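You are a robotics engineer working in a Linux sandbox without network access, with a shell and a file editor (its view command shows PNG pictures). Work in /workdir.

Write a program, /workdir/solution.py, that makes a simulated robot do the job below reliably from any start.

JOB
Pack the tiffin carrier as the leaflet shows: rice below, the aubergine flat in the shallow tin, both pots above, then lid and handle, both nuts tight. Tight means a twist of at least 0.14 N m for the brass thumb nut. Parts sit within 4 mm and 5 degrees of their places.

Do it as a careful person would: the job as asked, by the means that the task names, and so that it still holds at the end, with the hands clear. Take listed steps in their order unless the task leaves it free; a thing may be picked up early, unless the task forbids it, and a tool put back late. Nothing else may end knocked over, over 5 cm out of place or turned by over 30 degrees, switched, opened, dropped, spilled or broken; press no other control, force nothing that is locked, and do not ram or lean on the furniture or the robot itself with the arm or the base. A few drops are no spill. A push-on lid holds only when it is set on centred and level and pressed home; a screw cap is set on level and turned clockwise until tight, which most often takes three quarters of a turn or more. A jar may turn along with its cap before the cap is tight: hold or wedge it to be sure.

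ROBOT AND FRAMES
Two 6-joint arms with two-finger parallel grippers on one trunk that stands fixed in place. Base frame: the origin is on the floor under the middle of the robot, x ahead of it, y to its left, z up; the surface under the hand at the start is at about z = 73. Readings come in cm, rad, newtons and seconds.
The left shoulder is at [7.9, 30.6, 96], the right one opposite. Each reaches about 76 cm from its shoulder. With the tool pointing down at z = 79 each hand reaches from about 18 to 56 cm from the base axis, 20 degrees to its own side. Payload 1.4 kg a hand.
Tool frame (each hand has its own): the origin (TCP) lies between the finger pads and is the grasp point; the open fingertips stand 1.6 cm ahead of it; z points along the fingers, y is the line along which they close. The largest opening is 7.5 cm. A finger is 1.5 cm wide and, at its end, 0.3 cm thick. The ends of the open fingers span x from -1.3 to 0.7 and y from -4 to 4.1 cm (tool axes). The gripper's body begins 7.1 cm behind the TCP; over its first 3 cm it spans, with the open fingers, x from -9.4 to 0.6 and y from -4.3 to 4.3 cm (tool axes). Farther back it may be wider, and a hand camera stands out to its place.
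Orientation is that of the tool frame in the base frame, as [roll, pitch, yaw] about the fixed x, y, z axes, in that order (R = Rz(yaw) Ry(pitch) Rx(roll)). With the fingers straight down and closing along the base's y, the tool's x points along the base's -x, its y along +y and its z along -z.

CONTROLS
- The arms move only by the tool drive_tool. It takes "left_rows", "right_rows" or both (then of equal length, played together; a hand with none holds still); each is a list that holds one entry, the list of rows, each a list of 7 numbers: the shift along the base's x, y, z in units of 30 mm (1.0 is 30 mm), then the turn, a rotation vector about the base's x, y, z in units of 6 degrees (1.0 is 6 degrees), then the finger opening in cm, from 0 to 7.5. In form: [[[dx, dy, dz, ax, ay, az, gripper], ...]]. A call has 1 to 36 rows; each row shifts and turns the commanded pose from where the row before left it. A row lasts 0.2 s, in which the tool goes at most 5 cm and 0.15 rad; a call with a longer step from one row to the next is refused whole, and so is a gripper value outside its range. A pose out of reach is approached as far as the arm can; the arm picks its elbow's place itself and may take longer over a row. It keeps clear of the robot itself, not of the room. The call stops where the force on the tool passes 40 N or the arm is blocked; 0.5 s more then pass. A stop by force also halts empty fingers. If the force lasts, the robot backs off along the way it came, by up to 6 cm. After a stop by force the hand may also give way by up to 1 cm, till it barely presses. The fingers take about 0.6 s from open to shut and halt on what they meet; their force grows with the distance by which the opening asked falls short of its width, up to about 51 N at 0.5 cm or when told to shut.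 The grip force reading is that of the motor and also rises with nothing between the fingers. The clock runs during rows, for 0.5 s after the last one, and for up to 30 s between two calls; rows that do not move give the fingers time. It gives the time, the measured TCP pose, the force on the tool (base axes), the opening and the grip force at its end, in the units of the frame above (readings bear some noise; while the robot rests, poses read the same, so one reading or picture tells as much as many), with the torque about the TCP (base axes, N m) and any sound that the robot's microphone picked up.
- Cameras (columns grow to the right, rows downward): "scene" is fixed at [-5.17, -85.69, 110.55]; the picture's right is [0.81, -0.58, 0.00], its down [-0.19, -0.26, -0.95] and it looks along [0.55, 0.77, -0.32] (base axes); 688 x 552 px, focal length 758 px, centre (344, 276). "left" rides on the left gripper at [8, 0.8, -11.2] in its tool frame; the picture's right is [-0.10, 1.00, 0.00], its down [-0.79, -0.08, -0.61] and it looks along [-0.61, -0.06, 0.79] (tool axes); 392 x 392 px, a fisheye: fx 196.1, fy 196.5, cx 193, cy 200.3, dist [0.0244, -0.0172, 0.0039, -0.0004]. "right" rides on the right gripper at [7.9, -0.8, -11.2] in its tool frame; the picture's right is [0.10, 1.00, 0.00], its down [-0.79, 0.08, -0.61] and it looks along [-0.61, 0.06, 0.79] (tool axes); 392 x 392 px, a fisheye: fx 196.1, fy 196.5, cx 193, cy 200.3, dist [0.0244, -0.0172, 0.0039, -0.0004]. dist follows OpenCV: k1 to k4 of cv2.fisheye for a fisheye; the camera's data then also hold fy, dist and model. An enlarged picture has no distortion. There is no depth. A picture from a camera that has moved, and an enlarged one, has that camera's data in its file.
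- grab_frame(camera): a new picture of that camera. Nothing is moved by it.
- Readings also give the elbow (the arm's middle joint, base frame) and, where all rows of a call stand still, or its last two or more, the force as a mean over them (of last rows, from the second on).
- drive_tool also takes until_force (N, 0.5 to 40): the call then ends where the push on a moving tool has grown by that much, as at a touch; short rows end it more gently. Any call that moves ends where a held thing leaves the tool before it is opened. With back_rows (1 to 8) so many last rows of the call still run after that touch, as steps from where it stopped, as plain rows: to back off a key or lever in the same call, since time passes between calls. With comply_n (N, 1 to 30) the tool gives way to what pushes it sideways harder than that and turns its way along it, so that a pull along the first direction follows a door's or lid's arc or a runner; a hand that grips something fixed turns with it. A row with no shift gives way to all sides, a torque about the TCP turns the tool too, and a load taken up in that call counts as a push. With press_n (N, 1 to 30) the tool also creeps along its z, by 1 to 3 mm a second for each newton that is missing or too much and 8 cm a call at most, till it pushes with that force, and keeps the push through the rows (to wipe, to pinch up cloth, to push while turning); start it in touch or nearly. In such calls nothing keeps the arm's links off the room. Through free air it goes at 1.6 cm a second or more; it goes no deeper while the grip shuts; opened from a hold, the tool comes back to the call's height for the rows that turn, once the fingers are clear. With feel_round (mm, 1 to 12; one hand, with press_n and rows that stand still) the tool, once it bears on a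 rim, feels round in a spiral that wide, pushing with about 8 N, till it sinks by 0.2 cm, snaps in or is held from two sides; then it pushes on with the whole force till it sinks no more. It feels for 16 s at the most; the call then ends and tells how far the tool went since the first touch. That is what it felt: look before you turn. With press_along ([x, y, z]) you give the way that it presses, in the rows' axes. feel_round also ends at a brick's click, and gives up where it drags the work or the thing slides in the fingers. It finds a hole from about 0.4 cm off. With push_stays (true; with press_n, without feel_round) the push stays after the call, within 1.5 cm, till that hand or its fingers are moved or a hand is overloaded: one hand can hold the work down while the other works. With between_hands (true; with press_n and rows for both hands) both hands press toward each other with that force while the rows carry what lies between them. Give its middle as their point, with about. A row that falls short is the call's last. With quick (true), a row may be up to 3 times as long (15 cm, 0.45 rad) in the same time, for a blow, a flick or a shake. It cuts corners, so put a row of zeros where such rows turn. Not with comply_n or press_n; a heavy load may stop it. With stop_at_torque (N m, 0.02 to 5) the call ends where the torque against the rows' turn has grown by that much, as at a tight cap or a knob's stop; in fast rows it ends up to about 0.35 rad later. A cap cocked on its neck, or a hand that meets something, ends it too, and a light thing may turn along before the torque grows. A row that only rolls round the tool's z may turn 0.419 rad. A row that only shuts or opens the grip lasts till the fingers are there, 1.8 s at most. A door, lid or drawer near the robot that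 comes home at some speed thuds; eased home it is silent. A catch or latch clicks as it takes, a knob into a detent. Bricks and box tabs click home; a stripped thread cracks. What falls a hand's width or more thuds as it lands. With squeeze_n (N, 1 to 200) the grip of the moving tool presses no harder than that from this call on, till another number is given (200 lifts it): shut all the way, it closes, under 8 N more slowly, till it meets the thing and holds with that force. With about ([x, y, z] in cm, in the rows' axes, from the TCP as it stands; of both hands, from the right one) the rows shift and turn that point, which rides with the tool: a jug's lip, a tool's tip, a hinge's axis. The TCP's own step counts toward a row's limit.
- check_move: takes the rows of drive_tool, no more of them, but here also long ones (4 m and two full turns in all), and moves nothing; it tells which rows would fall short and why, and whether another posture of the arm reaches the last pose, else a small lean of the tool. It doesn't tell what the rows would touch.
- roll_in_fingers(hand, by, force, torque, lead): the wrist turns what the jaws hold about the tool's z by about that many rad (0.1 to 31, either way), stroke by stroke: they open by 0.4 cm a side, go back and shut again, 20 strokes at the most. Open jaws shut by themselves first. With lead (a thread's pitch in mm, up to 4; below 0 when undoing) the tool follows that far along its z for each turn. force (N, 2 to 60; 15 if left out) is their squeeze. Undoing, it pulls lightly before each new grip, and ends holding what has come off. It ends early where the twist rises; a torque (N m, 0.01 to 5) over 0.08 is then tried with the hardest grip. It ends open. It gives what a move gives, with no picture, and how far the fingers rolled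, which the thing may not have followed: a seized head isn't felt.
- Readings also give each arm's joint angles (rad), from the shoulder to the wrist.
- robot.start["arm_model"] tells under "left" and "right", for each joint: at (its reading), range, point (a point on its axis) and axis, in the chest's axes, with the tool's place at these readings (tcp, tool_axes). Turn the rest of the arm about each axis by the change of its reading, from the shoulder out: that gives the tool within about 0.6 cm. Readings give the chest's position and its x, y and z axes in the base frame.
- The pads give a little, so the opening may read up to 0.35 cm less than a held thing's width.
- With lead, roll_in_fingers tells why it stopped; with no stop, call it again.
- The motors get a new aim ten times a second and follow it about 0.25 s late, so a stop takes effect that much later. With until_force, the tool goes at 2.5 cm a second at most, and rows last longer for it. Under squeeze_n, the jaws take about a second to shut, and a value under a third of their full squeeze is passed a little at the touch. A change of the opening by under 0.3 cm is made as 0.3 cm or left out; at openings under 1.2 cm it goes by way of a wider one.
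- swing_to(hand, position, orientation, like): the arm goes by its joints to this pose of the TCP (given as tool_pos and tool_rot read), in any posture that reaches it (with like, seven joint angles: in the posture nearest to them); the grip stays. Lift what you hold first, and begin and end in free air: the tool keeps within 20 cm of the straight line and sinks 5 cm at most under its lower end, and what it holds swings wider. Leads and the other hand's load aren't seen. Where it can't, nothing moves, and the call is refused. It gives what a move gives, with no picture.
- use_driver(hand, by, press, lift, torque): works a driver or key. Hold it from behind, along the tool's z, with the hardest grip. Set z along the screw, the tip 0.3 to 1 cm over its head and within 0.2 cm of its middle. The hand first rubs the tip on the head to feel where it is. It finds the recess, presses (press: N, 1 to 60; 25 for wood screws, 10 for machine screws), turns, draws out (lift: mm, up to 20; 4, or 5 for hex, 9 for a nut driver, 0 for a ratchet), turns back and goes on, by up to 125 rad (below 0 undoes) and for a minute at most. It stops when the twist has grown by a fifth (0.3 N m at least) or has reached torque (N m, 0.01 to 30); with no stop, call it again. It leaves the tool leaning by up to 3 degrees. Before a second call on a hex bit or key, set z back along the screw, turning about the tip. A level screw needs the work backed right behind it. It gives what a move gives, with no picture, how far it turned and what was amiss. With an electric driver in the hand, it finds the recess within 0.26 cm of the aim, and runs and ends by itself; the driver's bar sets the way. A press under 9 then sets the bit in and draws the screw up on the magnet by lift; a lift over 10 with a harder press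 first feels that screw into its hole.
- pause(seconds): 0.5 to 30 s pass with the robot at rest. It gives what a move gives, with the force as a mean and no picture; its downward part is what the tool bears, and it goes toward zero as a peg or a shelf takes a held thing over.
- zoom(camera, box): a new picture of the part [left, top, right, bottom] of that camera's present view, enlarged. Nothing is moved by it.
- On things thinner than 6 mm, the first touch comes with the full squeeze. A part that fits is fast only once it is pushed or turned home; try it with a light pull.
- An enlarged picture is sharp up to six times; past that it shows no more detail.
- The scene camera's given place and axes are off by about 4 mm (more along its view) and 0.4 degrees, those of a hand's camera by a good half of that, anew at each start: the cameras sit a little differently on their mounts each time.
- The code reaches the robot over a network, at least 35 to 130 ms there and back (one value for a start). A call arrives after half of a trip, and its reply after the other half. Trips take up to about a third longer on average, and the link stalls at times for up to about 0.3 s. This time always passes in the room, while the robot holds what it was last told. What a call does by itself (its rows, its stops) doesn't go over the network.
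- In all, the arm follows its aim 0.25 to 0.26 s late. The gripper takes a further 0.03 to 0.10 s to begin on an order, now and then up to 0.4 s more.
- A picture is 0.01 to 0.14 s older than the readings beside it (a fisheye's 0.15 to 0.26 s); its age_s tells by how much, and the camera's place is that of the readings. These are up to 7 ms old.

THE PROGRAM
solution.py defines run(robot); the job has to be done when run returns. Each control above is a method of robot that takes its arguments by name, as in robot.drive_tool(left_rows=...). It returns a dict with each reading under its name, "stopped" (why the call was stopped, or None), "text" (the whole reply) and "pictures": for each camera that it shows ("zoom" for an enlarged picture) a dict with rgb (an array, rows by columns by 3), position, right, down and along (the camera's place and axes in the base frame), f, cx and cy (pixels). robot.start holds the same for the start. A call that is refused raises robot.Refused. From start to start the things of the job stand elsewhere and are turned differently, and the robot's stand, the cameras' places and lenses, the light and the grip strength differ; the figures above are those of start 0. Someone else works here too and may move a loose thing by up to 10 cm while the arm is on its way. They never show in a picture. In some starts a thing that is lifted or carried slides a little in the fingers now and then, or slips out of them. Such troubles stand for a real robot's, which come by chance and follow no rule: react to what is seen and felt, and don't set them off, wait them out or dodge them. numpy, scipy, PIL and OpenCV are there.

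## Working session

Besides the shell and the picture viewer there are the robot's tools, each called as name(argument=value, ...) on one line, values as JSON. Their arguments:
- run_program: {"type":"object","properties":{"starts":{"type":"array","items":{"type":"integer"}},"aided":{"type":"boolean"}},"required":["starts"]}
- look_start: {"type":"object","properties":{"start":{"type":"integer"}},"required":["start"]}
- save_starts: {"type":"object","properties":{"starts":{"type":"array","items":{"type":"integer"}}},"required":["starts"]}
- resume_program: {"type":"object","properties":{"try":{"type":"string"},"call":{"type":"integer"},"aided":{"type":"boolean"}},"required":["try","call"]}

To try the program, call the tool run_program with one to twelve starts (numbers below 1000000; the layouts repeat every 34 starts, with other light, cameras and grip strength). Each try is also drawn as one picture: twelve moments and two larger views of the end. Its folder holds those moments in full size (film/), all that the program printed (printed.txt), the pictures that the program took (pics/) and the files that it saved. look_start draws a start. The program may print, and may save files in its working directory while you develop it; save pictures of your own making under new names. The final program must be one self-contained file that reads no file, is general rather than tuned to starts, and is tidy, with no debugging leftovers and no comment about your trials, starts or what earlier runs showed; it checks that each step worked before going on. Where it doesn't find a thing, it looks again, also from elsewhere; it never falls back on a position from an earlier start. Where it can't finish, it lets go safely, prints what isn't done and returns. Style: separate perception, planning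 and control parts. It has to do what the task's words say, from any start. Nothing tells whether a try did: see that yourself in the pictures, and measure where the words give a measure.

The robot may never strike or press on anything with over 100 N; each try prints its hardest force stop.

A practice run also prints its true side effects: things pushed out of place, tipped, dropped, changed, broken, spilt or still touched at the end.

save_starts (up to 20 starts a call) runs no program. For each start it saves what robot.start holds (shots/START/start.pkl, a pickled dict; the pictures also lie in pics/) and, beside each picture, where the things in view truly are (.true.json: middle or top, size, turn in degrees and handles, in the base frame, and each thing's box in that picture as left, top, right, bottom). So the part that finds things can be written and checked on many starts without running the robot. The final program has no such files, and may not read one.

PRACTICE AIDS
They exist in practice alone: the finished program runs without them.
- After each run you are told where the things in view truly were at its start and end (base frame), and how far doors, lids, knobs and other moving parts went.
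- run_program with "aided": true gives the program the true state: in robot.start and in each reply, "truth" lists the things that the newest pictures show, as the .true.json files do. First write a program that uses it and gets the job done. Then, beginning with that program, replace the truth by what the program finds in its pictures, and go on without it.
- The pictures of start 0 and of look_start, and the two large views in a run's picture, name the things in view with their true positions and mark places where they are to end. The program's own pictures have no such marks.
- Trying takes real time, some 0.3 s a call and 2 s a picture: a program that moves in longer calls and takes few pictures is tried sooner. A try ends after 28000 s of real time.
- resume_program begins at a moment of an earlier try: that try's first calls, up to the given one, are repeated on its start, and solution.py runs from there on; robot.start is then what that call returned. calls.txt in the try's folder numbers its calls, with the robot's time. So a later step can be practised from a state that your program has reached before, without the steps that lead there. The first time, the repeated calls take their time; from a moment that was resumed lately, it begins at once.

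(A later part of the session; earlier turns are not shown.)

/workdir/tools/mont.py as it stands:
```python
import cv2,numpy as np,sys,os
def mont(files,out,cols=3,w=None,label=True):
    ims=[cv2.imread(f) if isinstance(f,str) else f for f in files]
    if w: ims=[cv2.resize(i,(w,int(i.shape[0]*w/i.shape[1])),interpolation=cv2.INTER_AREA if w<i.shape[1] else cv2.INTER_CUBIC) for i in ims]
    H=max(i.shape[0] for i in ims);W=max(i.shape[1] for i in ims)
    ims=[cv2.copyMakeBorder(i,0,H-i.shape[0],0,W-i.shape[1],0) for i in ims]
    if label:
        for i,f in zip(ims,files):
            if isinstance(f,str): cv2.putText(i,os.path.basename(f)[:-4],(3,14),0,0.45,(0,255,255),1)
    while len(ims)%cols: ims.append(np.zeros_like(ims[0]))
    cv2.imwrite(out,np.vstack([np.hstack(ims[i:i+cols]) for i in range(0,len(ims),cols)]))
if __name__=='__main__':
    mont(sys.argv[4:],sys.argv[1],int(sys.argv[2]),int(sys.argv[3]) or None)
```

View /tmp/m.png

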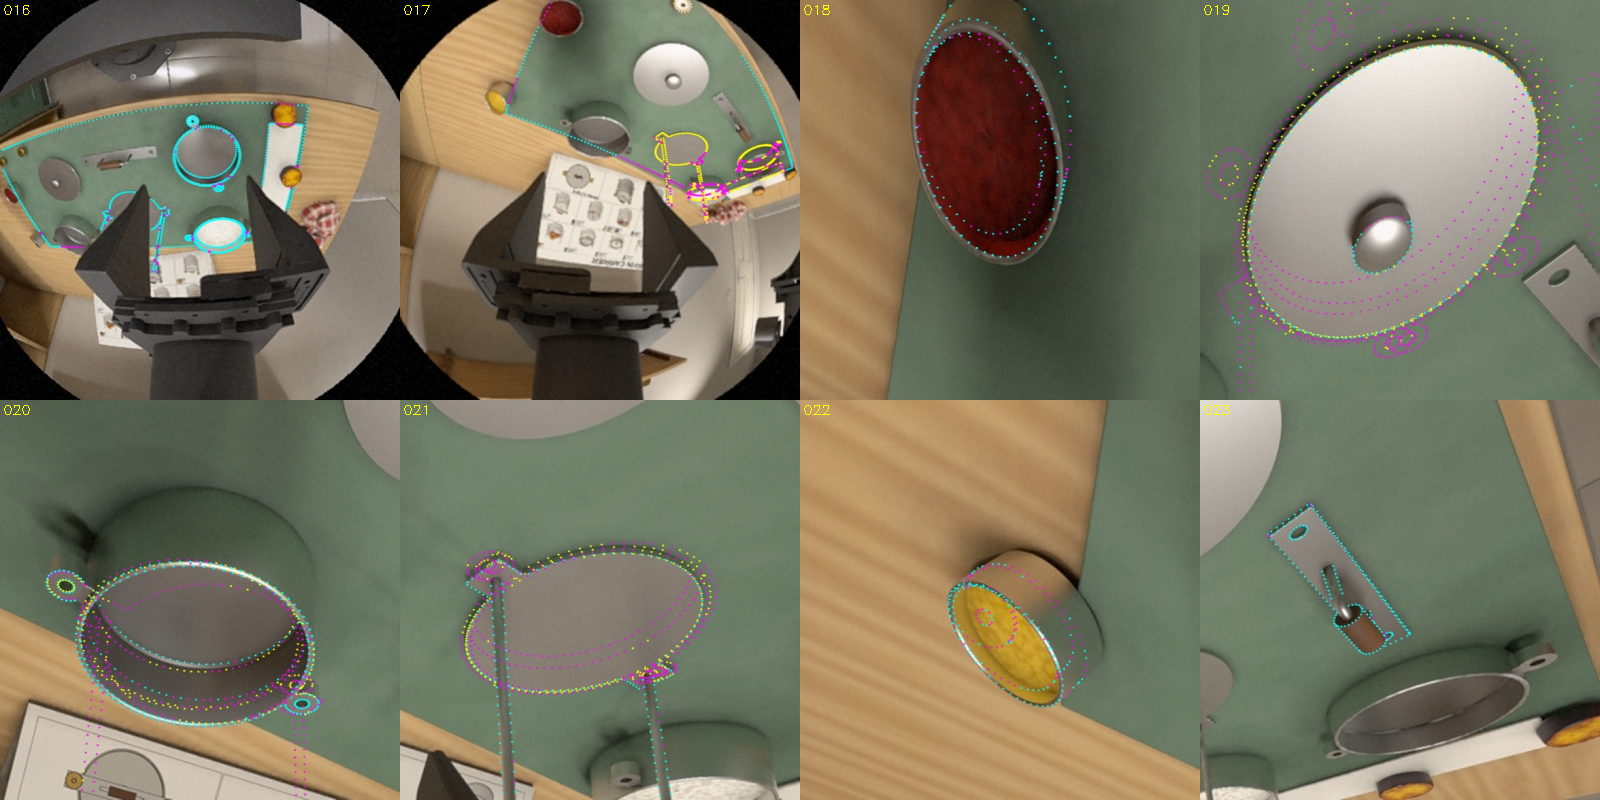

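```bash
cd /workdir; cat src/20_shapes.py src/32_estimate.py
```

```text
# =============================================================================
# Shapes: each stands on the origin of its own frame, with its axis along z
# =============================================================================

TABLE_Z = 73.0
BOARD_HALF, BOARD_HEIGHT = np.array([19.0, 39.0]), 1.2
BOARD_Z = TABLE_Z + BOARD_HEIGHT
ROD_X, ROD_HEIGHT, PLATE_HEIGHT = 7.4, 17.2, 0.5
TIN_RADIUS, TIN_BORE, TIN_FLOOR = 6.25, 6.0, 0.3
EAR_TOP, EAR_BOTTOM = 0.43, 1.43  # below a tin's rim
LID_PLUG, BAR_PLATE = 0.6, 0.3
NUT_SLIP, NUT_HOME, PITCH = 0.9, 1.5, 0.1  # below a rod's tip: where the thread takes a nut, and where it ends
ENDS = (1, -1)


class Shape:
    """The solids of a thing, and the points of its level face that show its paint.

    It looks the same after each of `symmetry` equal turns; 0 means any turn.
    `floor` is the height at which other things may lie on it or in it.
    """

    def __init__(self, solids, radius, height, paint=None, face=(), symmetry=2, roughness=0.015, floor=None):
        self.solids, self.radius, self.height, self.floor = solids, radius, height, floor
        self.paint, self.face = paint, np.reshape(face, (-1, 3))
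        self.symmetry, self.roughness = symmetry, roughness
        self.middle = EZ * height / 2
        self.extent = np.hypot(radius, height / 2)

    def distance(self, points):
        return np.min([solid.distance(points) for solid in self.solids], axis=0)

    def hides(self, eye, points, margin):
        return np.any([solid.hides(eye, points, margin) for solid in self.solids], axis=0)

    def outline(self, eye):
        """Points, their tangents and the number of the curve that each lies on."""
        curves = [curve for solid in self.solids for curve in solid.outline(eye)]
        points, tangents = (np.vstack(part) for part in zip(*curves))
        return points, tangents, np.repeat(np.arange(len(curves)), [len(c[0]) for c in curves])

    def skin(self):
        """Points all over the surface."""
        return np.vstack([solid.skin() for solid in self.solids])

    def spread(self, across, up, tilt, turn):
        """The covariance of a pose that is unsure by so many cm and degrees."""
        return spread_of(across, up, tilt, turn if self.symmetry else 0.01)

    def vagueness(self, eye):
        """The covariance that a rough outline leaves to a fit: along the line of sight, and in tilt."""
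        share, shift = self.roughness / self.radius, adjoint(pose(self.middle))
        result = spread_of(0.015, 0.015, max(0.05, 100 * share - 0.15), 0.05)
        result[:3, :3] += share ** 2 * np.outer(eye - self.middle, eye - self.middle)
        return shift @ result @ shift.T

    def joined(self, other, frame):
        """This shape with another one fixed to it."""
        face, floor = (carry(frame, other.face), frame[2, 3] + other.floor) if other.floor else (self.face, self.floor)
        return Shape(self.solids + [solid.moved(frame) for solid in other.solids], self.radius,
                     max(self.height, frame[2, 3] + other.height), 'any', face, floor=floor)


def spread_of(across, up, tilt, turn):
    return np.diag(np.square([across, across, up, tilt * DEG, tilt * DEG, turn * DEG]))


def at_rod(end, height=0.0):
    return pose((end * ROD_X, 0, height))


def disc(radius, height):
    return np.vstack([ring(radius, height, 20), ring(0.6 * radius, height, 10)])


def strip(xs, ys, height):
    return np.array([(x, y, height) for x in xs for y in ys])


def slab(half, bottom, top):
    rim = [(x * half[0], y * half[1], top) for x, y in ((1, 1), (1, -1), (-1, -1), (-1, 1), (1, 1))]
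    return box((-half[0], half[0]), (-half[1], half[1]), (bottom, top), rim)


def flat_shape(half, height, paint):
    spots = np.linspace(-0.85, 0.85, 8)
    return Shape([slab(half, 0, height)], np.hypot(*half), height, paint,
                 strip(half[0] * spots, half[1] * spots, height), roughness=0.05, floor=height)


def rod_solids(end):
    return [Tube(0.3, PLATE_HEIGHT, 14.8, 'S', frame=at_rod(end)),
            Tube(0.3, 14.8, ROD_HEIGHT - 0.12, 'S', frame=at_rod(end)),
            Tube(0.23, ROD_HEIGHT - 0.12, ROD_HEIGHT, 'T', frame=at_rod(end))]


def frame_shape():
    solids = [Tube(6.6, 0, PLATE_HEIGHT, 'T')]
    for end in ENDS:
        tab = [(end * x, y, PLATE_HEIGHT) for x, y in ((6.6, 1.2), (8.6, 1.2), (8.6, -1.2), (6.6, -1.2))]
        solids += [box((end * 6.3, end * 8.6), (-1.2, 1.2), (0, PLATE_HEIGHT + 0.04), tab),
                   *rod_solids(end)]
    return Shape(solids, 8.7, ROD_HEIGHT, 'steel', disc(6.1, PLATE_HEIGHT), floor=PLATE_HEIGHT)


def tin_shape(height, paint='empty', filled=TIN_FLOOR):
    solids = [Tube(TIN_RADIUS, 0, height - 0.03, 'Tt', TIN_BORE), Tube(5.96, 0, filled, 'T')]
    ear = (height - EAR_BOTTOM, height - EAR_TOP)
    for end in ENDS:
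        solids += [Tube(0.95, *ear, 'Tt', 0.405, at_rod(end)),
                   box((end * 6.2, end * 6.7), (-0.5, 0.5), (ear[0], ear[1] + 0.05))]
    return Shape(solids, 8.4, height, paint, disc(5.6, height), floor=filled)


def pot_shape(paint):
    return Shape([Tube(2.8, 0, 3.3, 'tBS', 2.6), Tube(2.6, 0, 2.0)], 2.8, 3.4,
                 paint, disc(2.25, 3.4), 0, 0.04)


def bar_shape():
    plate, across = slab((8.6, 1.2), 0, BAR_PLATE), pose(EZ * 4.2, rot(EY * np.pi / 2))
    solids = [Hull(plate.corners, [*plate.edges, *plate.edges * (1, 1, 0), *plate.corners.reshape(-1, 2, 3)]),
              Tube(0.75, -2.1, 2.1, 'STB', frame=across), Tube(0.3, -3.2, 3.2, frame=across)]
    for end in ENDS:
        solids += [Tube(0.46, BAR_PLATE - 0.01, BAR_PLATE, 'T', frame=at_rod(end)),
                   Tube(0.3, BAR_PLATE, 3.3, 'S', frame=pose(EX * end * 3.2))]
    return Shape(solids, 8.7, 5.0, 'steel',
                 strip((-8.2, -6.4, -4.6, 4.6, 6.4, 8.2), (-0.7, 0.7), BAR_PLATE))


# A finger's cross-sections in the tool's frame: z, least x, greatest x, thickness.
FINGER = [(1.57, -0.65, 0.4, 0.22), (0.0, -1.9, 0.5, 0.48), (-1.4, -2.85, 0.55, 0.72),
          (-3.3, -4.0, 0.6, 1.52), (-4.8, -9.4, 0.6, 2.2), (-6.5, -9.4, 0.6, 2.5)]


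@cache
def hand_shape(opening):
    """The gripper in the tool's frame."""
    solids = [box((-9.4, 0.6), (-4.5, 4.5), (-8.4, -6.5)), Tube(3.2, -27, -8.4, frame=pose(-4.4 * EX)),
              box((6.7, 10.0), (-2.2, 2.2), (-13.7, -12.0))]
    for end, pair in itertools.product(ENDS, zip(FINGER[:-1], FINGER[1:])):
        near, far = ([(x, end * (opening / 2 + y), z) for x, y in
                      ((back, 0), (back, 0.6 * thick), (front, thick), (front, 0))]
                     for z, back, front, thick in pair)
        edges = [(near[0], far[0]), (near[2], far[2])] if far[0][2] > -4 else []
        if pair[0] is FINGER[0]:
            edges.append((near[3], near[2]))
        solids.append(Hull(near + far, edges))
    shape = Shape(solids, 11.0, 30.0)
    shape.middle = -12 * EZ
    return shape


# The robot's own stand in the base frame; the table, leaflet and shelf in the board's frame.
STAND_X = 17.4
STAND = Shape([box((-20, STAND_X), (-43.8, 43.8), (80, 85.8))], 200.0, 100.0)
SHOULDER = Shape([Tube(4.8, -11, 10), Tube(7.5, -3, 3)], 7.5, 10.0)
FURNITURE = Shape([box((-40, 80), (-90, 90), (-20, 0)), box((22, 50), (-21, 21), (0, 27)),
                   box((-40, 80), (-90, -57), (0, 90))], 200.0, 100.0)
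BOARD = flat_shape(BOARD_HALF, BOARD_HEIGHT, 'board')
PLATTER = flat_shape((11.75, 3.7), 0.6, 'china')
FIXED = (BOARD, PLATTER)
FRAME = frame_shape()
RICE_TIN, SHALLOW_TIN, DEEP_TIN = tin_shape(4.8, 'rice', 3.05), tin_shape(3.0), tin_shape(4.8)
ROUND = Shape([Tube(2.38, 0, 1.7, 'TBS')], 2.45, 1.7, 'aubergine', disc(1.9, 1.7), 0, 0.06)
DAL_POT, CHUTNEY_POT = pot_shape('dal'), pot_shape('chutney')
LID = Shape([Tube(6.35, LID_PLUG, 0.75, 'T'), Tube(5.9, 0, LID_PLUG), Tube(0.75, 0.75, 1.55),
             Tube(1.3, 1.55, 2.43, 'TS'), Tube(0.6, 2.43, 2.7)], 6.35, 2.7,
            'steel', disc(5.9, 0.75), symmetry=0, floor=0.75)
BAR = bar_shape()
FALLEN_BAR = pose(EZ * 1.2, rot(EX * 97 * DEG))  # how the handle lies on its side
NUT = Shape([Tube(1.22, 0.6, 1.6, 'TBt', 0.32), Tube(1.28, 0.7, 1.5, 'S', 1.27), Tube(0.7, 0, 0.6, 'BS')],
            1.3, 1.6, 'brass', np.vstack([(0, 1.0, 1.6), disc(0.85, 1.2)]), 0, 0.05)

# The leaflet's steps: each part with its place in the frame.
SHALLOW_Z = PLATE_HEIGHT + RICE_TIN.height
DEEP_Z = SHALLOW_Z + SHALLOW_TIN.height
LID_Z = DEEP_Z + DEEP_TIN.height - LID_PLUG
BAR_Z = LID_Z + LID.height
LEAFLET = [
    ('rice tin', RICE_TIN, pose(EZ * PLATE_HEIGHT)),
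    ('shallow tin', SHALLOW_TIN, pose(EZ * SHALLOW_Z)),
    *(('aubergine round', ROUND, pose((y, x, z))) for x, y, z in ring(3.15, SHALLOW_Z + TIN_FLOOR, 3)[::-1]),
    ('deep tin', DEEP_TIN, pose(EZ * DEEP_Z)),
    ('dal pot', DAL_POT, pose((-2.96, 0, DEEP_Z + TIN_FLOOR))),
    ('chutney pot', CHUTNEY_POT, pose((2.96, 0, DEEP_Z + TIN_FLOOR))),
    ('lid', LID, pose(EZ * LID_Z)),
    ('handle', BAR, pose(EZ * BAR_Z)),
    *(('nut', NUT, at_rod(end, ROD_HEIGHT - NUT_SLIP)) for end in ENDS),
]
PACKED = FRAME.joined(Shape([Tube(6.4, 0, BAR_Z)], 6.4, BAR_Z), np.eye(4))
# For the parts that go over the rods, the points at which their holes begin.
HOLES = {NUT: np.zeros((1, 3)), BAR: ring(ROD_X, 0, 2),
         **{tin: ring(ROD_X, tin.height - EAR_BOTTOM, 2) for tin in (RICE_TIN, SHALLOW_TIN, DEEP_TIN)}}


# =============================================================================
# Perception: one Kalman filter for the arms' errors and the things' places
# =============================================================================

class Hand:
    """Where a hand truly is: its reading, put right by errors of the shoulder and joints.

    A joint's error has a fixed offset, a sag under the arm's weight, a part
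    that drifts with the posture and some play.
    """

    DRIFT = np.array([0.1, 0.12, 0.15, 0.25, 0.25, 0.25]) * DEG
    SIZES = np.r_[1.0, 0.5, 0.5, np.repeat([0.6, 2.2, 2.2, 1.2, 1.2], 3) * DEG, DRIFT, DRIFT / 2]

    def __init__(self, side, linkage, slot):
        self.side, self.linkage, self.slot = side, linkage, slot
        self.errors = np.zeros(len(self.SIZES))
        self.reading = self.pose = self.sensitivity = self.opening = self.mount = None

    @property
    def shape(self):
        return hand_shape(round(self.opening, 2))

    def shoulder_error(self):
        return pose(self.linkage.base) @ twist(self.errors[:6]) @ pose(-self.linkage.base)

    def room(self, wanted):
        """For one true pose or many, the least angle that any joint has left."""
        angles = self.linkage.solve(inverse(self.shoulder_error()) @ wanted)[0] - self.errors[6:12]
        return np.minimum(angles - self.linkage.limits[:, 0], self.linkage.limits[:, 1] - angles).min(-1)

    def corrected(self, reading):
        """The true pose for a reading, and how it moves with each error."""
        _, axes, points = self.linkage.solve(reading)
        lever = (axes * np.cross(carry(reading, (-4, 0, -12)) - points, -EZ)).sum(1) / 30
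        mix = np.hstack([np.eye(6), np.diag(lever), np.eye(6), np.eye(6)])
        result = self.shoulder_error()
        for axis, point, error in zip(axes, points, mix @ self.errors[6:]):
            turn = rot(axis * error)
            result = result @ pose(point - turn @ point, turn)
        return result @ reading, np.c_[adjoint(pose(self.linkage.base)),
                                       np.c_[np.cross(points, axes), axes].T @ mix]

    def refresh(self):
        self.pose, self.sensitivity = self.corrected(self.reading)

    def reading_for(self, wanted):
        reading = wanted
        for _ in range(3):
            reading = reading @ inverse(self.corrected(reading)[0]) @ wanted
        return reading


class Body:
    """A thing or a camera; `local` is its pose in the frame of what carries it.

    Its `kind` is the shape that it had before other parts were joined to it.
    """

    def __init__(self, name, shape, slot):
        self.name, self.shape, self.kind, self.slot = name, shape, shape, slot
        self.local, self.parent = np.eye(4), None
        self.known = self.touched = False
        self.failed_grips = []

    @property
    def pose(self):
        return self.local if self.parent is None else self.parent.pose @ self.local

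    @property
    def centre(self):
        return carry(self.pose, self.shape.middle)

    @property
    def loaded(self):
        return self.shape is not self.kind


class Estimate:
    """All that is believed about hands, cameras and things, with its covariance."""

    def __init__(self):
        self.hands, self.bodies = [], []
        self.covariance = np.zeros((0, 0))
        self.board, self.platter = self.add('board', BOARD), self.add('platter', PLATTER)

    @property
    def things(self):
        missing = self.missing
        return [body for body in self.bodies if body.shape and body.known and body.parent not in missing]

    @property
    def missing(self):
        return [body for body in self.bodies if not body.known]

    def load(self, hand):
        """The thing that a hand carries, if any."""
        return next((body for body in self.things if body.parent is hand), None)

    def extend(self, spread):
        old = len(self.covariance)
        self.covariance = np.pad(self.covariance, (0, len(spread)))
        self.covariance[old:, old:] = spread
        return slice(old, old + len(spread))

    def add_hand(self, side, linkage):
        self.hands.append(Hand(side, linkage, self.extend(np.diag(Hand.SIZES ** 2))))
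        return self.hands[-1]

    def add(self, name, shape=None):
        self.bodies.append(Body(name, shape, self.extend(np.zeros((6, 6)))))
        return self.bodies[-1]

    def sensitivity(self, item):
        """How an item's pose in the base frame moves with each unknown."""
        result = np.zeros((6, len(self.covariance)))
        while isinstance(item, Body):
            result[:, item.slot] = adjoint(item.pose)
            item = item.parent
        if item is not None:
            result[:, item.slot] = item.sensitivity
        return result

    def relation(self, item, other):
        return adjoint(inverse(item.pose)) @ (self.sensitivity(item) - self.sensitivity(other))

    def spread(self, item, other=None):
        """The covariance of an item's pose as seen from another."""
        relation = self.relation(item, other)
        return relation @ self.covariance @ relation.T

    def hand_moved(self, hand, reading, jolt=0.0):
        """Takes a new reading; what was known of drift and play fades with the way gone."""
        if hand.reading is not None:
            way = abs(hand.linkage.solve(reading)[0] - hand.linkage.solve(hand.reading)[0])
            way = way + 0.5 * way.max() + jolt
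            keep = np.r_[np.ones(18), np.exp(-way / 1.5), np.exp(-way / 0.02)]
            hand.errors *= keep
            self.covariance[hand.slot] *= keep[:, None]
            self.covariance[:, hand.slot] *= keep
            self.covariance[hand.slot, hand.slot] += np.diag((1 - keep ** 2) * Hand.SIZES ** 2)
        hand.reading = reading
        hand.refresh()

    def loosen(self, body, spread):
        """A body may have moved by about this much."""
        self.covariance[body.slot, body.slot] += spread

    def put(self, body, local, spread, parent=None):
        """Forgets where a body was."""
        body.local, body.parent, body.known = local, parent, True
        self.covariance[body.slot] = self.covariance[:, body.slot] = 0
        self.loosen(body, spread)

    def hand_over(self, body, parent):
        """A body is carried by another parent from now on."""
        change = np.eye(len(self.covariance))
        change[body.slot] = self.relation(body, parent)
        self.covariance = change @ self.covariance @ change.T
        body.local, body.parent = inverse(parent.pose) @ body.pose if parent else body.pose, parent

    def merge(self, body, whole, local):
        """A body has become a part of another."""
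        whole.shape = whole.shape.joined(body.shape, local)
        self.bodies.remove(body)

    def correct(self, step):
        for hand in self.hands:
            hand.errors += step[hand.slot]
            hand.refresh()
        for body in self.bodies:
            body.local = body.local @ twist(step[body.slot])

    def absorb(self, camera, item, fit):
        """Takes in a fit of a thing or a hand to a camera's picture."""
        sizes, directions = np.linalg.eigh(fit.information)
        sizes, directions = np.sqrt(sizes[sizes > 1e-3]), directions[:, sizes > 1e-3].T
        root = sizes[:, None] * directions
        noise = np.eye(len(root)) + root @ fit.shape.vagueness(inverse(fit.pose)[:3, 3]) @ root.T
        rows = root @ self.relation(item, camera)
        shared = self.covariance @ rows.T
        gain = shared @ np.linalg.inv(rows @ shared + noise)
        total = np.zeros(len(gain))
        for _ in range(2):
            offset = untwist(inverse(item.pose) @ camera.pose @ fit.pose)
            step = gain @ (root @ offset + directions @ fit.pull / sizes + rows @ total) - total
            self.correct(step)
            total += step
        self.covariance -= gain @ shared.T
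        self.covariance = (self.covariance + self.covariance.T) / 2

    def floor(self, points):
        """The height of the table, or of what stands on it, under some points."""
        heights = np.full(len(points), TABLE_Z)
        for body in self.things:
            if body.shape.floor and body.parent is None:
                local = carry(inverse(levelled(body.pose)), points) * (1, 1, 0) + EZ * (body.shape.floor - 0.05)
                level = body.pose[2, 3] + body.shape.floor
                heights = np.maximum(heights, level * (body.shape.distance(local) < 0))
        return heights

    def vacant(self, point):
        return all(body.shape.distance(carry(inverse(body.pose), point)) > 0
                   for body in self.things if body.shape not in FIXED)

    def screens(self, camera, shape, place, item=None):
        """What may hide parts of a shape at some place from a camera."""
        into = inverse(camera.pose)
        target = carry(into @ place, shape.middle)
        found = [(STAND, into, 0.0)]
        for other in self.hands + self.things:
            frame = into @ other.pose
            middle = carry(frame, other.shape.middle)
            nearest = target * np.clip(middle @ target / (target @ target), 0, 1)
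            if other not in (item, self.board) and \
                    np.linalg.norm(middle - nearest) < other.shape.extent + shape.extent:
                found.append((other.shape, frame, 0.1 if isinstance(other, Hand) else -0.03))
        return found
```

```bash
cd /workdir; cat src/30_fit.py; cat tools/disc.py tools/rec.py; cat tools/lib.py
```

```text
# =============================================================================
# Perception: pictures, and fitting a shape's outline to them
# =============================================================================

FAINT_EDGE, CLEAR_EDGE = 0.014, 0.05  # change of tone per pixel
FOODS = ('aubergine', 'dal', 'chutney')
COLOURED = (*FOODS, 'brass')
BOARD_COLOUR = np.array([0.83, 1.0, 0.79])
STEPS = [twist(1e-4 * axis) for axis in np.eye(6)]


def ramp(value, zero, one):
    return np.clip((value - zero) / (one - zero), 0, 1)


def kept(method):
    """Makes a view work out a layer only once."""
    def recall(view, paint):
        if (method, paint) not in view.layers:
            view.layers[method, paint] = method(view, paint)
        return view.layers[method, paint]
    return recall


class View:
    """One picture with its lens. Pixel centres lie at whole numbers."""

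    BINS = 8

    def __init__(self, picture, gains=1.0):
        self.rgb = np.ascontiguousarray(picture['rgb'])
        self.size = np.array(self.rgb.shape[1::-1])
        self.focal = np.array([picture['f'], picture.get('fy', picture['f'])])
        self.centre = np.array([picture['cx'], picture['cy']]) - 0.5
        self.lens = np.r_[picture['dist'][::-1], 1] if picture.get('model') == 'fisheye' else None
        axes = np.c_[picture['right'], picture['down'], picture['along']]
        self.reading = pose(picture['position'], rot(rotvec(axes)))
        self.smooth = cv2.GaussianBlur((self.rgb * gains).astype(np.float32), (0, 0), 0.9)
        self.layers = {}

    def project(self, points):
        """Pixels of points in the camera's frame, and which are in the picture."""
        across = np.hypot(points[..., 0], points[..., 1]) + 1e-9
        if self.lens is None:
            ahead = points[..., 2] > 0.1 * across
            scale = 1 / np.where(ahead, points[..., 2], 1)
        else:
            angle = np.minimum(np.arctan2(across, points[..., 2]), 1.5)
            ahead = angle < 1.03
            scale = angle * np.polyval(self.lens, angle * angle) / across
        pixels = points[..., :2] * scale[..., None] * self.focal + self.centre
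        return pixels, ahead & ((pixels > 2) & (pixels < self.size - 3)).all(-1)

    def rays(self, pixels):
        flat = (np.asarray(pixels, float) - self.centre) / self.focal
        if self.lens is None:
            return unit(np.concatenate([flat, np.ones_like(flat[..., :1])], -1))
        angle = radius = np.linalg.norm(flat, axis=-1, keepdims=True)
        for _ in range(4):
            angle = radius / np.polyval(self.lens, angle * angle)
        return np.concatenate([unit(flat) * np.sin(angle), np.cos(angle)], -1)

    @kept
    def paint(self, name):
        """How much each pixel looks like a material, from 0 to 1."""
        red, green, blue = np.moveaxis(np.log(self.smooth + 4), -1, 0)
        warm, gold = red - green, green - blue
        if name == 'green':
            return ramp(0.5 * gold.clip(max=0.35) - warm, 0.04, 0.2) * ramp(green, 3.0, 3.5)
        if name == 'board':
            return self.filled(self.paint('green'))
        if name == 'aubergine':
            return ramp(warm + gold, 0.75, 1.4) * ramp(gold, 0.35, 0.65)
        if name == 'dal':
            return ramp(gold, 0.65, 1.1) * ramp(warm, 0.6, 0.42)
        if name == 'chutney':
            return ramp(warm - 0.7 * gold, 0.12, 0.32) * ramp(gold, 1.1, 0.8)
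        if name == 'brass':
            glare = ramp(gold, 0.1, 0.2) * ramp(green, 5.25, 5.4)
            return np.maximum(ramp(gold, 0.5, 0.8) * ramp(gold - warm, 0.4, 0.7), glare)
        grey = ramp(np.hypot(2 * (warm - 0.07), gold - 0.08), 0.4, 0.22)
        if name == 'china':
            return grey * ramp(green, 4.5, 4.9)
        if name == 'empty':
            return grey - self.paint('rice')
        if name == 'rice':
            light = self.smooth[..., 1]
            grain = abs(cv2.GaussianBlur(light, (0, 0), 1.2) - cv2.GaussianBlur(light, (0, 0), 3))
            grain = cv2.medianBlur((20 * grain).clip(0, 255).astype(np.uint8), 21) / np.float32(20)
            return grey * ramp(green, 4.3, 4.7) * ramp(grain, 0.5, 1.0)
        return grey if name == 'steel' else np.ones_like(grey)

    def filled(self, layer):
        """A layer whose largest patch is made convex, so that what lies on it leaves no edges."""
        solid = (layer > 0.6).astype(np.uint8)
        contours = cv2.findContours(solid, cv2.RETR_EXTERNAL, cv2.CHAIN_APPROX_NONE)[0]
        if not contours:
            return layer
        rays = self.rays(max(contours, key=cv2.contourArea)[:, 0])
        flat = (rays[:, :2] / rays[:, 2:].clip(0.05)).astype(np.float32)
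        hull = rays[cv2.convexHull(flat, returnPoints=False)[:, 0]]
        border = np.linspace(hull, np.roll(hull, -1, 0), 16, axis=1).reshape(-1, 3)
        patch = cv2.fillPoly(0 * layer, [self.project(border)[0].round().astype(np.int32)], 1)
        return np.maximum(layer, cv2.erode(patch, np.ones((5, 5), np.uint8)))

    @kept
    def tints(self, paint):
        """Layers of colour that light and shade leave alone, in which a thing of some paint stands out."""
        if paint == 'board':
            return 1.5 * self.paint(paint)
        red, green, blue = np.moveaxis(np.log(self.smooth + 8), -1, 0)
        tint = np.dstack([red - green - 0.07, green - blue - 0.08])
        return np.dstack([1.3 * tint / np.sqrt((tint ** 2).sum(-1, keepdims=True) + 0.25),
                          (0.3 if paint == 'aubergine' else 0.8) * self.paint(paint)])

    @kept
    def tones(self, paint):
        """Layers whose changes mark edges. As logarithms, they keep their contrast in shade."""
        return blend(np.log(self.smooth + 12), paint, paint and self.tints(paint))

    def profiles(self, paint, lines):
        """The tones along lines of pixels, each against the mean of its line."""
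        colours = sample(self.smooth, lines) + 12
        return blend(colours / colours.mean(1, keepdims=True), paint,
                     paint and sample(self.tints(paint), lines))

    @kept
    def edge_distances(self, paint):
        """For each direction, how far every pixel is from an edge that faces that way."""
        strength, facing = gradients(self.tones(paint))
        edges = cv2.Canny((1e4 * strength * np.cos(facing)).astype(np.int16),
                          (1e4 * strength * np.sin(facing)).astype(np.int16),
                          1e4 * FAINT_EDGE, 2e4 * FAINT_EDGE, L2gradient=True) > 0
        layers = [edges & (np.cos(2 * (facing - k * np.pi / self.BINS)) > 0.75)
                  for k in range(self.BINS)]
        return np.array([cv2.distanceTransform((~layer).astype(np.uint8), cv2.DIST_L2, 3)
                         for layer in layers]).clip(0, 999).astype(np.float16)


def blend(colours, name, tints):
    """The layers in which the edges of a thing of some paint show best."""
    red, green, blue = np.moveaxis(colours, -1, 0)
    light = (red + green + blue) / 3
    if name is None:
        return np.dstack([light, 2 * (red - green), green - blue])
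    return np.dstack([0.7 * light * (name in COLOURED), tints])


def gradients(layers):
    """Strength and direction of the change in a picture of several layers."""
    dx = cv2.Sobel(layers, cv2.CV_32F, 1, 0, scale=1 / 8)
    dy = cv2.Sobel(layers, cv2.CV_32F, 0, 1, scale=1 / 8)
    cosine, sine = (dx * dx - dy * dy).sum(-1), (2 * dx * dy).sum(-1)
    return np.hypot(cosine, sine) ** 0.5, np.arctan2(sine, cosine) / 2


def sample(layers, pixels):
    pixels = pixels.astype(np.float32)
    return cv2.remap(layers, pixels[..., 0], pixels[..., 1], cv2.INTER_LINEAR,
                     borderMode=cv2.BORDER_REPLICATE)


class Trace:
    """The part of a shape's outline and face that a picture shows."""

    def __init__(self, view, shape, placed, screens):
        self.view, self.placed, self.paint = view, placed, shape.paint
        self.layer = shape.paint if shape.paint in (*COLOURED, 'board') else None
        eye = inverse(placed)[:3, 3]
        points, tangents, curves = shape.outline(eye)
        facing = np.r_[~shape.hides(eye, points, -0.03), np.ones(len(shape.face), bool)]
        points = np.vstack([points, shape.face])
        pixels, seen = view.project(carry(placed, points))
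        seen &= facing
        for screen, frame, margin in screens:
            local = inverse(frame) @ placed
            seen[seen] = ~screen.hides(carry(local, eye), carry(local, points[seen]), margin)
        self.share, self.face = seen.sum() / max(facing.sum(), 1), shape.face[seen[len(curves):]]
        seen = np.flatnonzero(seen[:len(curves)])
        self.points, self.pixels, self.curves = points[seen], pixels[seen], curves[seen]
        self.along = unit(self.shift(self.points + 0.01 * tangents[seen]))
        self.normals = np.c_[-self.along[:, 1], self.along[:, 0]]
        # Pixels moved per unit of the shape's own twist.
        self.motion = np.stack([self.shift(carry(step, self.points)) / 1e-4 for step in STEPS], -1)

    def shift(self, points):
        return self.view.project(carry(self.placed, points))[0] - self.pixels

    def cells(self, points, twists):
        moved = points + twists[:, None, :3] + np.cross(twists[:, None, 3:], points)
        pixels, shown = self.view.project(carry(self.placed, moved))
        pixels = np.where(shown[..., None], pixels + 0.5, 0).astype(int)
        return pixels[..., 1], pixels[..., 0], shown

    def nearness(self, twists, tolerance, stride=1):
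        """For each twist, the share of the outline that comes near an edge."""
        rows, columns, shown = self.cells(self.points[::stride], twists)
        facing = np.arctan2(self.normals[::stride, 1], self.normals[::stride, 0])
        bins = np.round(facing / np.pi * View.BINS).astype(int) % View.BINS
        away = self.view.edge_distances(self.layer)[bins, rows, columns].astype(float)
        return np.where(shown, 1 / (1 + (away / tolerance) ** 3), 0.25).mean(1)

    def painted(self, twists):
        """For each twist, the share of the face that shows its paint."""
        if not len(self.face):
            return np.ones(len(twists))
        rows, columns, shown = self.cells(self.face, twists)
        return np.where(shown, self.view.paint(self.paint)[rows, columns], 0.5).mean(1)

    def spill(self, shape):
        """The share of the shape's surroundings that has its own colour, or is as yellow as food."""
        border = cv2.convexHull(self.view.project(carry(self.placed, shape.skin()))[0].astype(np.float32))
        border = np.linspace(border, np.roll(border, 1, 0), 4, endpoint=False).reshape(1, -1, 2)
        inside, outside = (np.log(sample(self.view.smooth, size * border + (1 - size) * border.mean(1))[0] + 4)
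                           for size in (0.6, 1.25))
        alike = ramp(np.linalg.norm(outside - np.median(inside, axis=0), axis=1), 0.4, 0.2)
        return np.maximum(alike, ramp(outside[:, 1] - outside[:, 2], 0.8, 1.2)).mean()

    def offsets(self, span):
        """Pixels from each outline point to its edge, and how clear that edge is."""
        steps = np.arange(-span - 1, span + 1.1, 0.5)
        line = self.pixels[:, None] + steps[:, None] * self.normals[:, None]
        lines = np.hstack([line + side * self.along[:, None] for side in (-0.7, 0.7)])
        one, other = np.hsplit(self.view.profiles(self.layer, lines), 2)
        tones = (one + other) / 2
        change = np.linalg.norm(tones[:, 2:] - tones[:, :-2], axis=-1)
        before, peak, after = change[:, :-2], change[:, 1:-1], change[:, 2:]
        slant = np.linalg.norm(one - other, axis=-1)[:, 2:-2] / 1.4
        place = steps[2:-2] + 0.25 * (after - before) / np.maximum(2 * peak - before - after, 1e-9)
        found = (peak >= before) & (peak > after) & (peak > FAINT_EDGE) & (slant < 0.7 * peak)
        merit = found * np.minimum(peak, 3 * CLEAR_EDGE) ** 0.5 * np.exp(-(steps[2:-2] / span) ** 2)
        best = np.arange(len(merit)), merit.argmax(1)
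        return (np.where(found[best], place[best], 0),
                found[best] * np.minimum(peak[best] / CLEAR_EDGE, 1) ** 0.5)


class Fit:
    """A shape's pose in the frame of a camera, from one picture.

    `guess` and `spread` are the expected pose and the covariance of its twist.
    `screens` lists (shape, pose, margin) of what may stand in the way.
    """

    def __init__(self, view, shape, guess, spread, screens=()):
        self.view, self.shape, self.screens = view, shape, screens
        self.guess, self.spread = guess, spread + 1e-9 * np.eye(6)
        self.stiffness = np.linalg.inv(self.spread)
        self.pose = guess
        self.quality = self.painted = self.share = self.surprise = 0
        self.information, self.pull = np.zeros((6, 6)), np.zeros(6)
        if self.search():
            self.refine()

    @property
    def merit(self):
        return self.quality + 0.5 * self.painted - 0.003 * self.surprise

    @property
    def good(self):
        """Enough to confirm a thing where it was expected."""
        return (self.quality > 0.42 and self.surprise < 60
                and (self.painted > 0.5 or self.quality > 0.62 or self.shape.paint not in COLOURED))

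    @property
    def convincing(self):
        """Enough to name a thing that was not expected."""
        if self.shape.paint in COLOURED:
            return self.good and self.painted > 0.3 and self.quality > 0.82 - 0.25 * self.painted
        return self.good and self.quality > 0.58 and self.painted > (0.25 if self.shape.paint == 'steel' else 0.6)

    def trace(self):
        trace = Trace(self.view, self.shape, self.pose, self.screens)
        return trace if len(trace.points) > 8 else None

    def search(self):
        """Sifts random poses from coarse to fine; tells whether the shape is in view."""
        random = np.random.default_rng(0)
        root = np.linalg.cholesky(self.spread)
        elite, tolerance = np.zeros((1, 6)), np.inf
        for stage in range(7):
            trace = self.trace()
            if not trace:
                return False
            motion = trace.motion.reshape(-1, 6) @ root
            sizes, directions = np.linalg.eigh(2 * motion.T @ motion / len(motion))
            sizes = np.sqrt(sizes.clip(1e-9))
            if sizes[-1] < 1:
                break
            width = np.minimum(1.2 if stage == 0 else 0.7, tolerance / sizes)
            tolerance = max(1.5, min(tolerance / 1.7, sizes[-1] / 4))
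            count = 900 if stage == 0 and sizes[-1] > 6 else 250
            twists = np.vstack([elite, elite[random.integers(len(elite), size=count)]
                                + (random.normal(size=(count, 6)) * width) @ (root @ directions).T])
            strain = twists + untwist(inverse(self.guess) @ self.pose)
            score = (trace.nearness(twists, tolerance, 1 + len(trace.points) // 130)
                     + 0.5 * trace.painted(twists) - 0.003 * ((strain @ self.stiffness) * strain).sum(1))
            poses = [self.pose @ twist(twists[k]) for k in np.argsort(-score)[:10]]
            self.pose = poses[0]
            elite = np.array([untwist(inverse(self.pose) @ other) for other in poses])
            if tolerance == 1.5 and stage:
                break
        return True

    def refine(self):
        """Robust least squares on the distances from the outline to the edges."""
        for span in (5, 3.5, 2.5, 2.5):
            trace = self.trace()
            if not trace:
                return
            slope = np.einsum('ni,nij->nj', trace.normals, trace.motion)
            offset, trust = trace.offsets(span)
            member = (trace.curves == np.unique(trace.curves)[:, None]).astype(float)
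            strain = untwist(inverse(self.guess) @ self.pose)
            noise = np.hypot(0.7, self.shape.roughness * np.linalg.norm(slope[:, :3], axis=1))
            rows = np.c_[slope, offset] / noise[:, None]
            step = np.zeros(6)
            for _ in range(4):
                miss = rows[:, 6] - rows[:, :6] @ step
                weight = trust / (1 + (miss * 2.5 / span) ** 2)
                # Blur and chamfers shift a whole curve, so each curve may have a bias.
                sums = member @ (rows * weight[:, None])
                normal = rows.T @ (rows * weight[:, None]) - sums.T @ (sums / (member @ weight + 3)[:, None])
                step = np.linalg.solve(normal[:6, :6] + self.stiffness,
                                       normal[:6, 6] - self.stiffness @ strain)
            self.pose = self.pose @ twist(step)
        self.quality = np.mean(trust * np.exp(-0.5 * (miss / 1.2) ** 2))
        self.painted, self.share = trace.painted(step[None])[0], trace.share
        if self.shape is NUT:  # a patch of food or wood may look like brass, but does not stand out
            self.quality *= ramp(trace.spill(NUT), 0.6, 0.25)
        self.surprise = (strain + step) @ self.stiffness @ (strain + step)
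        self.information, self.pull = normal[:6, :6], normal[:6, 6] - normal[:6, :6] @ step


# disc.py run:start .. [k=v]: reruns the first search on recorded pictures
from replay import *
import multiprocessing as mp
class Feed:
    class Refused(Exception):pass
    def grab_frame(s,camera):
        _flush();D.pic=s.k;return {'pictures':{camera:picture(s.cur)}}
    def zoom(s,camera,box):
        _flush();D.pic=s.z=s.z+1
        b=np.array(box,float)
        best=min(s.zooms,key=lambda c:abs(b-c[1]['box']).max(),default=None)
        if best and abs(b-best[1]['box']).max()<0.2*(b[2]-b[0]):return {'pictures':{'zoom':picture(best)}}
        s.syn+=1;p=picture(s.cur);v=View(p);r=v.rays(np.array([b[:2],b[2:],b[[0,3]],b[[2,1]]]));r=r[:,:2]/r[:,2:].clip(.2)
        f=392/np.ptp(r,axis=0).max();c=196-f*(r.min(0)+r.max(0))/2
        g=np.dstack([*np.meshgrid((np.arange(392)+.5-c[0])/f,(np.arange(392)+.5-c[1])/f),np.ones((392,392))])
        q=dict(p,rgb=sample(p['rgb'],v.project(g)[0]),f=f,fy=f,cx=c[0],cy=c[1],model=None);return {'pictures':{'zoom':q}}
def one(a):
    run,st=map(int,a.split(':'));r=Feed();r.start,cs=calls(run,st);r.syn=0;r.z=500
    D.log=io.StringIO();D.im=None;pk=Packer(r)
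    lg=open(f'/workdir/runs/{run:03d}_start{st}/log.txt').read();m=re.search(r'\[c(\d+) [^]]*\] (STEP pack|SITE)',lg)
    ps=list(pics(cs[:int(m[1]) if m else 400]).items());T={};n=0;out=[];seen=set()
    for i,(k,c) in enumerate(ps):
        if c[0]=='zoom':continue
        r.cur,r.k=c,k;r.zooms=[x for _,x in itertools.takewhile(lambda x:x[1][0]=='zoom',ps[i+1:])];D.truth=c[2].get('truth')
        arm=arm_of(pk,c[1]['camera']);n+=1
        if n<=6:
            arm.eye.look();arm.eye.calibrate();(arm.eye.find_platter if pk.estimate.board.known else arm.eye.find_board)()
        else:
            pk.look(arm);arm.eye.discover()
            for b in [pk.carrier,*pk.loose]:
                if b.known and b not in seen:
                    seen.add(b);t=_true(b)
                    if not t or np.linalg.norm(b.centre-t['centre'])>2.2 or abs(tilt_of(b.pose)/DEG-t['tilt'])>8:out.append(f'BAD p{k} '+_abs(b))
            if not pk.estimate.missing or n>13:break
    _flush()
    if os.environ.get('V'):print('\n'.join(q for q in D.log.getvalue().split('\n') if '?' in q or 'disc' in q))
    return f'{a} n{n-6} syn{r.syn} '+' '.join(out)+' '+' '.join('MISS-'+_nm(b.shape) for b in pk.estimate.missing)
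from replay import _flush,_true,_abs,_nm
if __name__=='__main__':
    A=[a for a in sys.argv[1:] if ':' in a] or [f"{int(d.split('/')[-1][:3])}:{d.split('start')[-1]}" for d in sorted(glob.glob('/workdir/runs/01[05789]_start*'))]
    for kv in sys.argv[1:]:
        if '=' in kv:k,v=kv.split('=');P[k]=float(v)
    print('; '.join(x.strip() for x in mp.Pool(2).map(one,A,1)))
# rec.py dump | rec.py shapes [k=v]: recognition of coloured things on real zooms, from the true lead
from disc import *
import replay as R_
from replay import _P,_U,_nm,_draw
R_._draw=lambda *a:0
def dump(a):
    run,st=map(int,a.split(':'));r=Feed();r.start,cs=calls(run,st);r.z=r.syn=0;D.log=io.StringIO();pk=Packer(r);n=0
    for x in pk.arms.values():x.robot=None
    lg=open(f'/workdir/runs/{run:03d}_start{st}/log.txt').read();m=re.search(r'\[c(\d+) [^]]*\] (STEP pack|SITE)',lg)
    ps=list(pics(cs[:int(m[1]) if m else 300]).items());cnt={}
    for i,(k,c) in enumerate(ps):
        eye=arm_of(pk,c[1]['camera']).eye
        if c[0]!='zoom':
            r.cur,r.k=c,k;n+=1;eye.robot=r;eye.look();T=c[2]['truth'];T=T['things'] if isinstance(T,dict) else T
            if n<=6:eye.calibrate();(eye.find_platter if pk.estimate.board.known else eye.find_board)()
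            else:eye.find_platter()
            continue
        b=np.array(c[1]['box'],float)
        for t in T:
            sh=shape_of(t['name'])
            if sh and sh.paint in COLOURED and b[2]-b[0]<110 and np.linalg.norm(eye.view.project(carry(inverse(eye.camera.pose),t['centre']))[0]-(b[:2]+b[2:])/2)<.22*(b[2]-b[0]):
                key=str(t['centre']);cnt[key]=cnt.get(key,0)+1
                if cnt[key]>3:continue
                for x in pk.arms.values():x.eye.robot=None;x.eye.view.layers.clear()
                with open(f'/tmp/rec/{_nm(sh)}_{run}_{st}_{k}.pkl','wb') as f:_P(f).dump((eye,picture(c),sh,t))
def test(f):
    eye,p,sh,t=_U(open(f,'rb')).load();v=View(p,eye.gains);D.log=io.StringIO();c=eye.camera.pose[:3,3]
    for b in eye.estimate.bodies:b.touched=False
    off=lambda l:np.linalg.norm(np.cross(carry(l[1],sh.middle)-c,unit(t['centre']-c)))
    l=min(eye.leads(sh),key=off,default=None);name=f[9:-4]+f"T{t['tilt']}"
    if not l or off(l)>3.5:return name,'nolead',0,None
    R=eye.recognise(v,sh,l[1],False)
    if not R:return name,'none',0,None
    m,fit,pl,sp=max(R,key=lambda r:r[0]);e=eye.camera.pose@fit.pose;dz=carry(e,sh.middle)[2]-t['centre'][2];dt=tilt_of(e)/DEG-t['tilt']
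    return name,('' if fit.convincing else f'unconv q{fit.quality:.2f}p{fit.painted:.1f}')+(f' dz{dz:.1f}dt{dt:.0f}' if abs(dz)>1 or abs(dt)>10 else ''),fit.quality,draw(fit)
if __name__=='__main__':
    if sys.argv[1]=='dump':
        os.makedirs('/tmp/rec',exist_ok=True)
        mp.Pool(2).map(dump,[f"{int(d.split('/')[-1][:3])}:{d.split('start')[-1]}" for d in sorted(glob.glob(f'/workdir/runs/{sys.argv[2]}_start*'))],1)
    else:
        for kv in sys.argv[2:]:k,v=kv.split('=');P[k]=float(v)
        if os.environ.get('X'):exec(os.environ['X'])
        R=mp.Pool(2).map(test,[f for s in sys.argv[1].split(',') for f in sorted(glob.glob(f'/tmp/rec/{s}_*'))],4)
        B=[r for r in R if r[1]];print(P,len(R),'q',np.percentile([r[2] for r in R],[10,25,50]),len(B),'; '.join(f'{r[0]} {r[1]}' for r in B))
        ims=[cv2.putText(r[3],r[0],(3,20),0,.7,(0,255,255),2) for r in B if r[3] is not None]
        if ims:mont([i[60:-60,60:-60] if 0 else i for i in ims[:8]],'/workdir/pics/m.jpg',4,450)
import sys,os,glob,pickle,json,time
os.environ['OMP_NUM_THREADS']='1';os.environ['OPENBLAS_NUM_THREADS']='1'
sys.path.insert(0,'/workdir/tools')
from mont import mont
P={}
for _f in sorted(glob.glob('/workdir/src/[0-8]*.py')): exec(compile(open(_f).read(),_f,'exec'))
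np.set_printoptions(suppress=True,linewidth=200,precision=2)
SH={'frame':FRAME,'rice':RICE_TIN,'shallow':SHALLOW_TIN,'deep':DEEP_TIN,'round':ROUND,'dal':DAL_POT,'chutney':CHUTNEY_POT,'lid':LID,'bar':BAR,'nut':NUT,'platter':PLATTER,'board':BOARD}
def shape_of(name):
    for k,v in SH.items():
        if k in name.split(): return v
def true_pose(t):
    s=shape_of(t['name']);c=t['centre']
    return upright(c[0],c[1],(c[2]-s.height/2) if t['tilt'] else t['foot_top_z'][0],(t['yaw']+(90 if s in(BOARD,PLATTER) else 0))*DEG)
def draw(fit,k=1,im=None):
    v=fit.view
    if im is None:im=cv2.resize((255*(v.rgb[...,::-1]/255)**.7).astype('u1'),None,fx=k,fy=k,interpolation=cv2.INTER_CUBIC)
    tr=fit.trace()
    if tr:
        d,w=tr.offsets(2.5)
        for u,a,b in zip(tr.pixels,d,w):
            cv2.circle(im,tuple((((u+.5)*k-.5)*16).round().astype(int).tolist()),14,(255,255,0) if b>0 and abs(a)<1.5 else (255,0,255),-1,cv2.LINE_AA,4)
    return im
def read_pose(r,s): return pose(r[s+'_tool_pos'],Rotation.from_euler('xyz',r[s+'_tool_rot']).as_matrix())
def load(f):
    p=json.load(open(f.replace('.png','.json')));p['rgb']=cv2.imread(f)[...,::-1].copy();return p
def ortho(v,cam,o,ex,ey,w,h,s):
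    u=np.arange(w[0],w[1],1/s);vv=np.arange(h[1],h[0],-1/s);U,V=np.meshgrid(u,vv)
    X=np.array(o)+U[...,None]*ex+V[...,None]*ey;q=v.project(carry(inverse(cam),X))[0].astype('f')
    return cv2.remap(v.rgb[...,::-1].copy(),q[...,0],q[...,1],cv2.INTER_CUBIC)
def grid(im,w,h,s,g=.5):
    im=(255*(im/255)**g).astype('u1');o=im.copy()
    for u in range(int(np.ceil(w[0])),int(w[1])+1):x=int(round((u-w[0])*s));cv2.line(o,(x,0),(x,9999),(255,255,0));cv2.putText(im,str(u),(x+2,12),0,.4,(0,0,255))
    for u in range(int(np.ceil(h[0])),int(h[1])+1):y=int(round((h[1]-u)*s));cv2.line(o,(0,y),(9999,y),(255,255,0));cv2.putText(im,str(u),(2,y-2),0,.4,(0,0,255))
    return cv2.addWeighted(im,.7,o,.3,0)
def calls(run,start):
    f=open(f'/workdir/runs/{int(run):03d}_start{start}/calls.pkl','rb');st=pickle.load(f);out=[]
    for _ in range(100000):
        try:out.append(pickle.load(f))
        except Exception:break
    return st,out
def picture(c):
    p=dict(list(c[2]['pictures'].values())[0]);p['rgb']=cv2.imdecode(p['rgb'],1);return p
def commands(st,cs,side):
    "(call, commanded pose, reading, rows, reply)"
    T=read_pose(st,side);out=[]
    for i,(n,k,r) in enumerate(cs):
        if side+'_rows' in k:
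            rows=np.array(k[side+'_rows'][0]);T=T.copy()
            for x in rows:T[:3,3]+=x[:3]*3;T[:3,:3]=rot(x[3:6]*6*DEG)@T[:3,:3]
            if r['stopped']:T=read_pose(r,side)
            out.append((i+1,T,read_pose(r,side),rows,r))
    return out
class _U(pickle.Unpickler):
    def persistent_load(s, k): return None if k == 'robot' else globals()[k[1:]] if k[0] == 'G' else SH[k]
def state(run,start,call): return _U(open(f'/workdir/runs/{int(run):03d}_start{start}/state_{call}.pkl','rb')).load()
def states(run,start): return sorted(int(f.split('_')[-1][:-4]) for f in glob.glob(f'/workdir/runs/{int(run):03d}_start{start}/state_*.pkl'))
def pics(cs): return {k+1:c for k,c in enumerate([(*c,i+1) for i,c in enumerate(cs) if c[2].get('pictures')])}
def arm_of(pk,side): return next(a for a in pk.arms.values() if a.side==side)
```

```bash
cd /workdir; grep "  p[0-9]* " runs/018_start79/log.txt | grep "?" | tail -n +8| cut -c1-200; python3 tools/mont.py /tmp/m.png 3 560 runs/018_start79/dbg/0{31,33,53,54,67,76}.jpg; cat tools/replay.py | head -30
```

```text
    p15 ?roun! 57v100p0 
    p18 ?chut 83v94p100 ?roun 69v100p6 ?dal 84v94p0 
    p19 ?lid 74s23v100p100 ?fram 49s11v66p100 ?rice! 21v93p47 ?shal! 30v100p97 ?deep! 24s18v98p71 
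    p20 ?deep 82s22v100p95 ?rice 76s22v100p3 ?fram! 22v71p96 ?shal! 37s31v100p94 
    p21 ?rice! 28s24v100p20 ?fram 80s16v76p99 ?shal! 30s15v100p89 
    p22 ?nut 43v100p100 ?roun 58v100p100 ?roun 70v100p100 
    p23 ?bar 84s16v100p75 
    p26 ?nut 74v100p77 ?dal! 32v100p43 
    p27 ?nut! 40v100p0 
    p32 ?nut 87v100p73 ?dal! 32v100p15 
    p36 ?dal! 56s13v91p23 
    p50 ?dal! 55v82p22 
    p57 ?dal 63v87p0 
    p71 ?dal! 39v88p57 
    p75 ?dal! 58v83p0 
    p79 ?dal! 49v98p33 
# replay.py RUN START STATE SHAPE [leaflet index]: reruns one step's perception on recorded pictures
from lib import *
import io
exec(open('/workdir/src/90_dev.py').read().replace("cv2.imwrite(f'dbg/","cv2.imwrite(f'/tmp/dbg/"));os.makedirs('/tmp/dbg',exist_ok=True)
class End(Exception):pass
class Replay:
    class Refused(Exception):pass
    def __init__(s,run,start,call):
        s.start,s.cs=calls(run,start);s.i=call;s.op={};D.pic=sum(1 for c in s.cs[:call] if c[2].get('pictures'))
        for c in s.cs[:call]:s.key(c[1],True)
    def key(s,k,keep=False):
        for side in SIDES:
            if side+'_rows' in k:
                o=k[side+'_rows'][0][-1][6]==0;ch=s.op.get(side,False)!=o
                if keep:s.op[side]=o
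                return side,ch
        return None,False
    def step(s):
        if s.i>=len(s.cs):raise End
        c=s.cs[s.i];s.i+=1;D.n=s.i;side,ch=s.key(c[1],True)
        if side:arm_of(s.pk,side).note(c[2]);s.last=D.last=c[2]
        elif not c[2].get('pictures'):raise End
        return c,ch
    def drive_tool(s,**k):
        side,ch=s.key(k)
        for _ in range(99):
            if s.i>=len(s.cs):raise End
            sd,c2=s.key(s.cs[s.i][1])
            if ch and not sd:raise End
            if not sd or c2 and not ch:break
```

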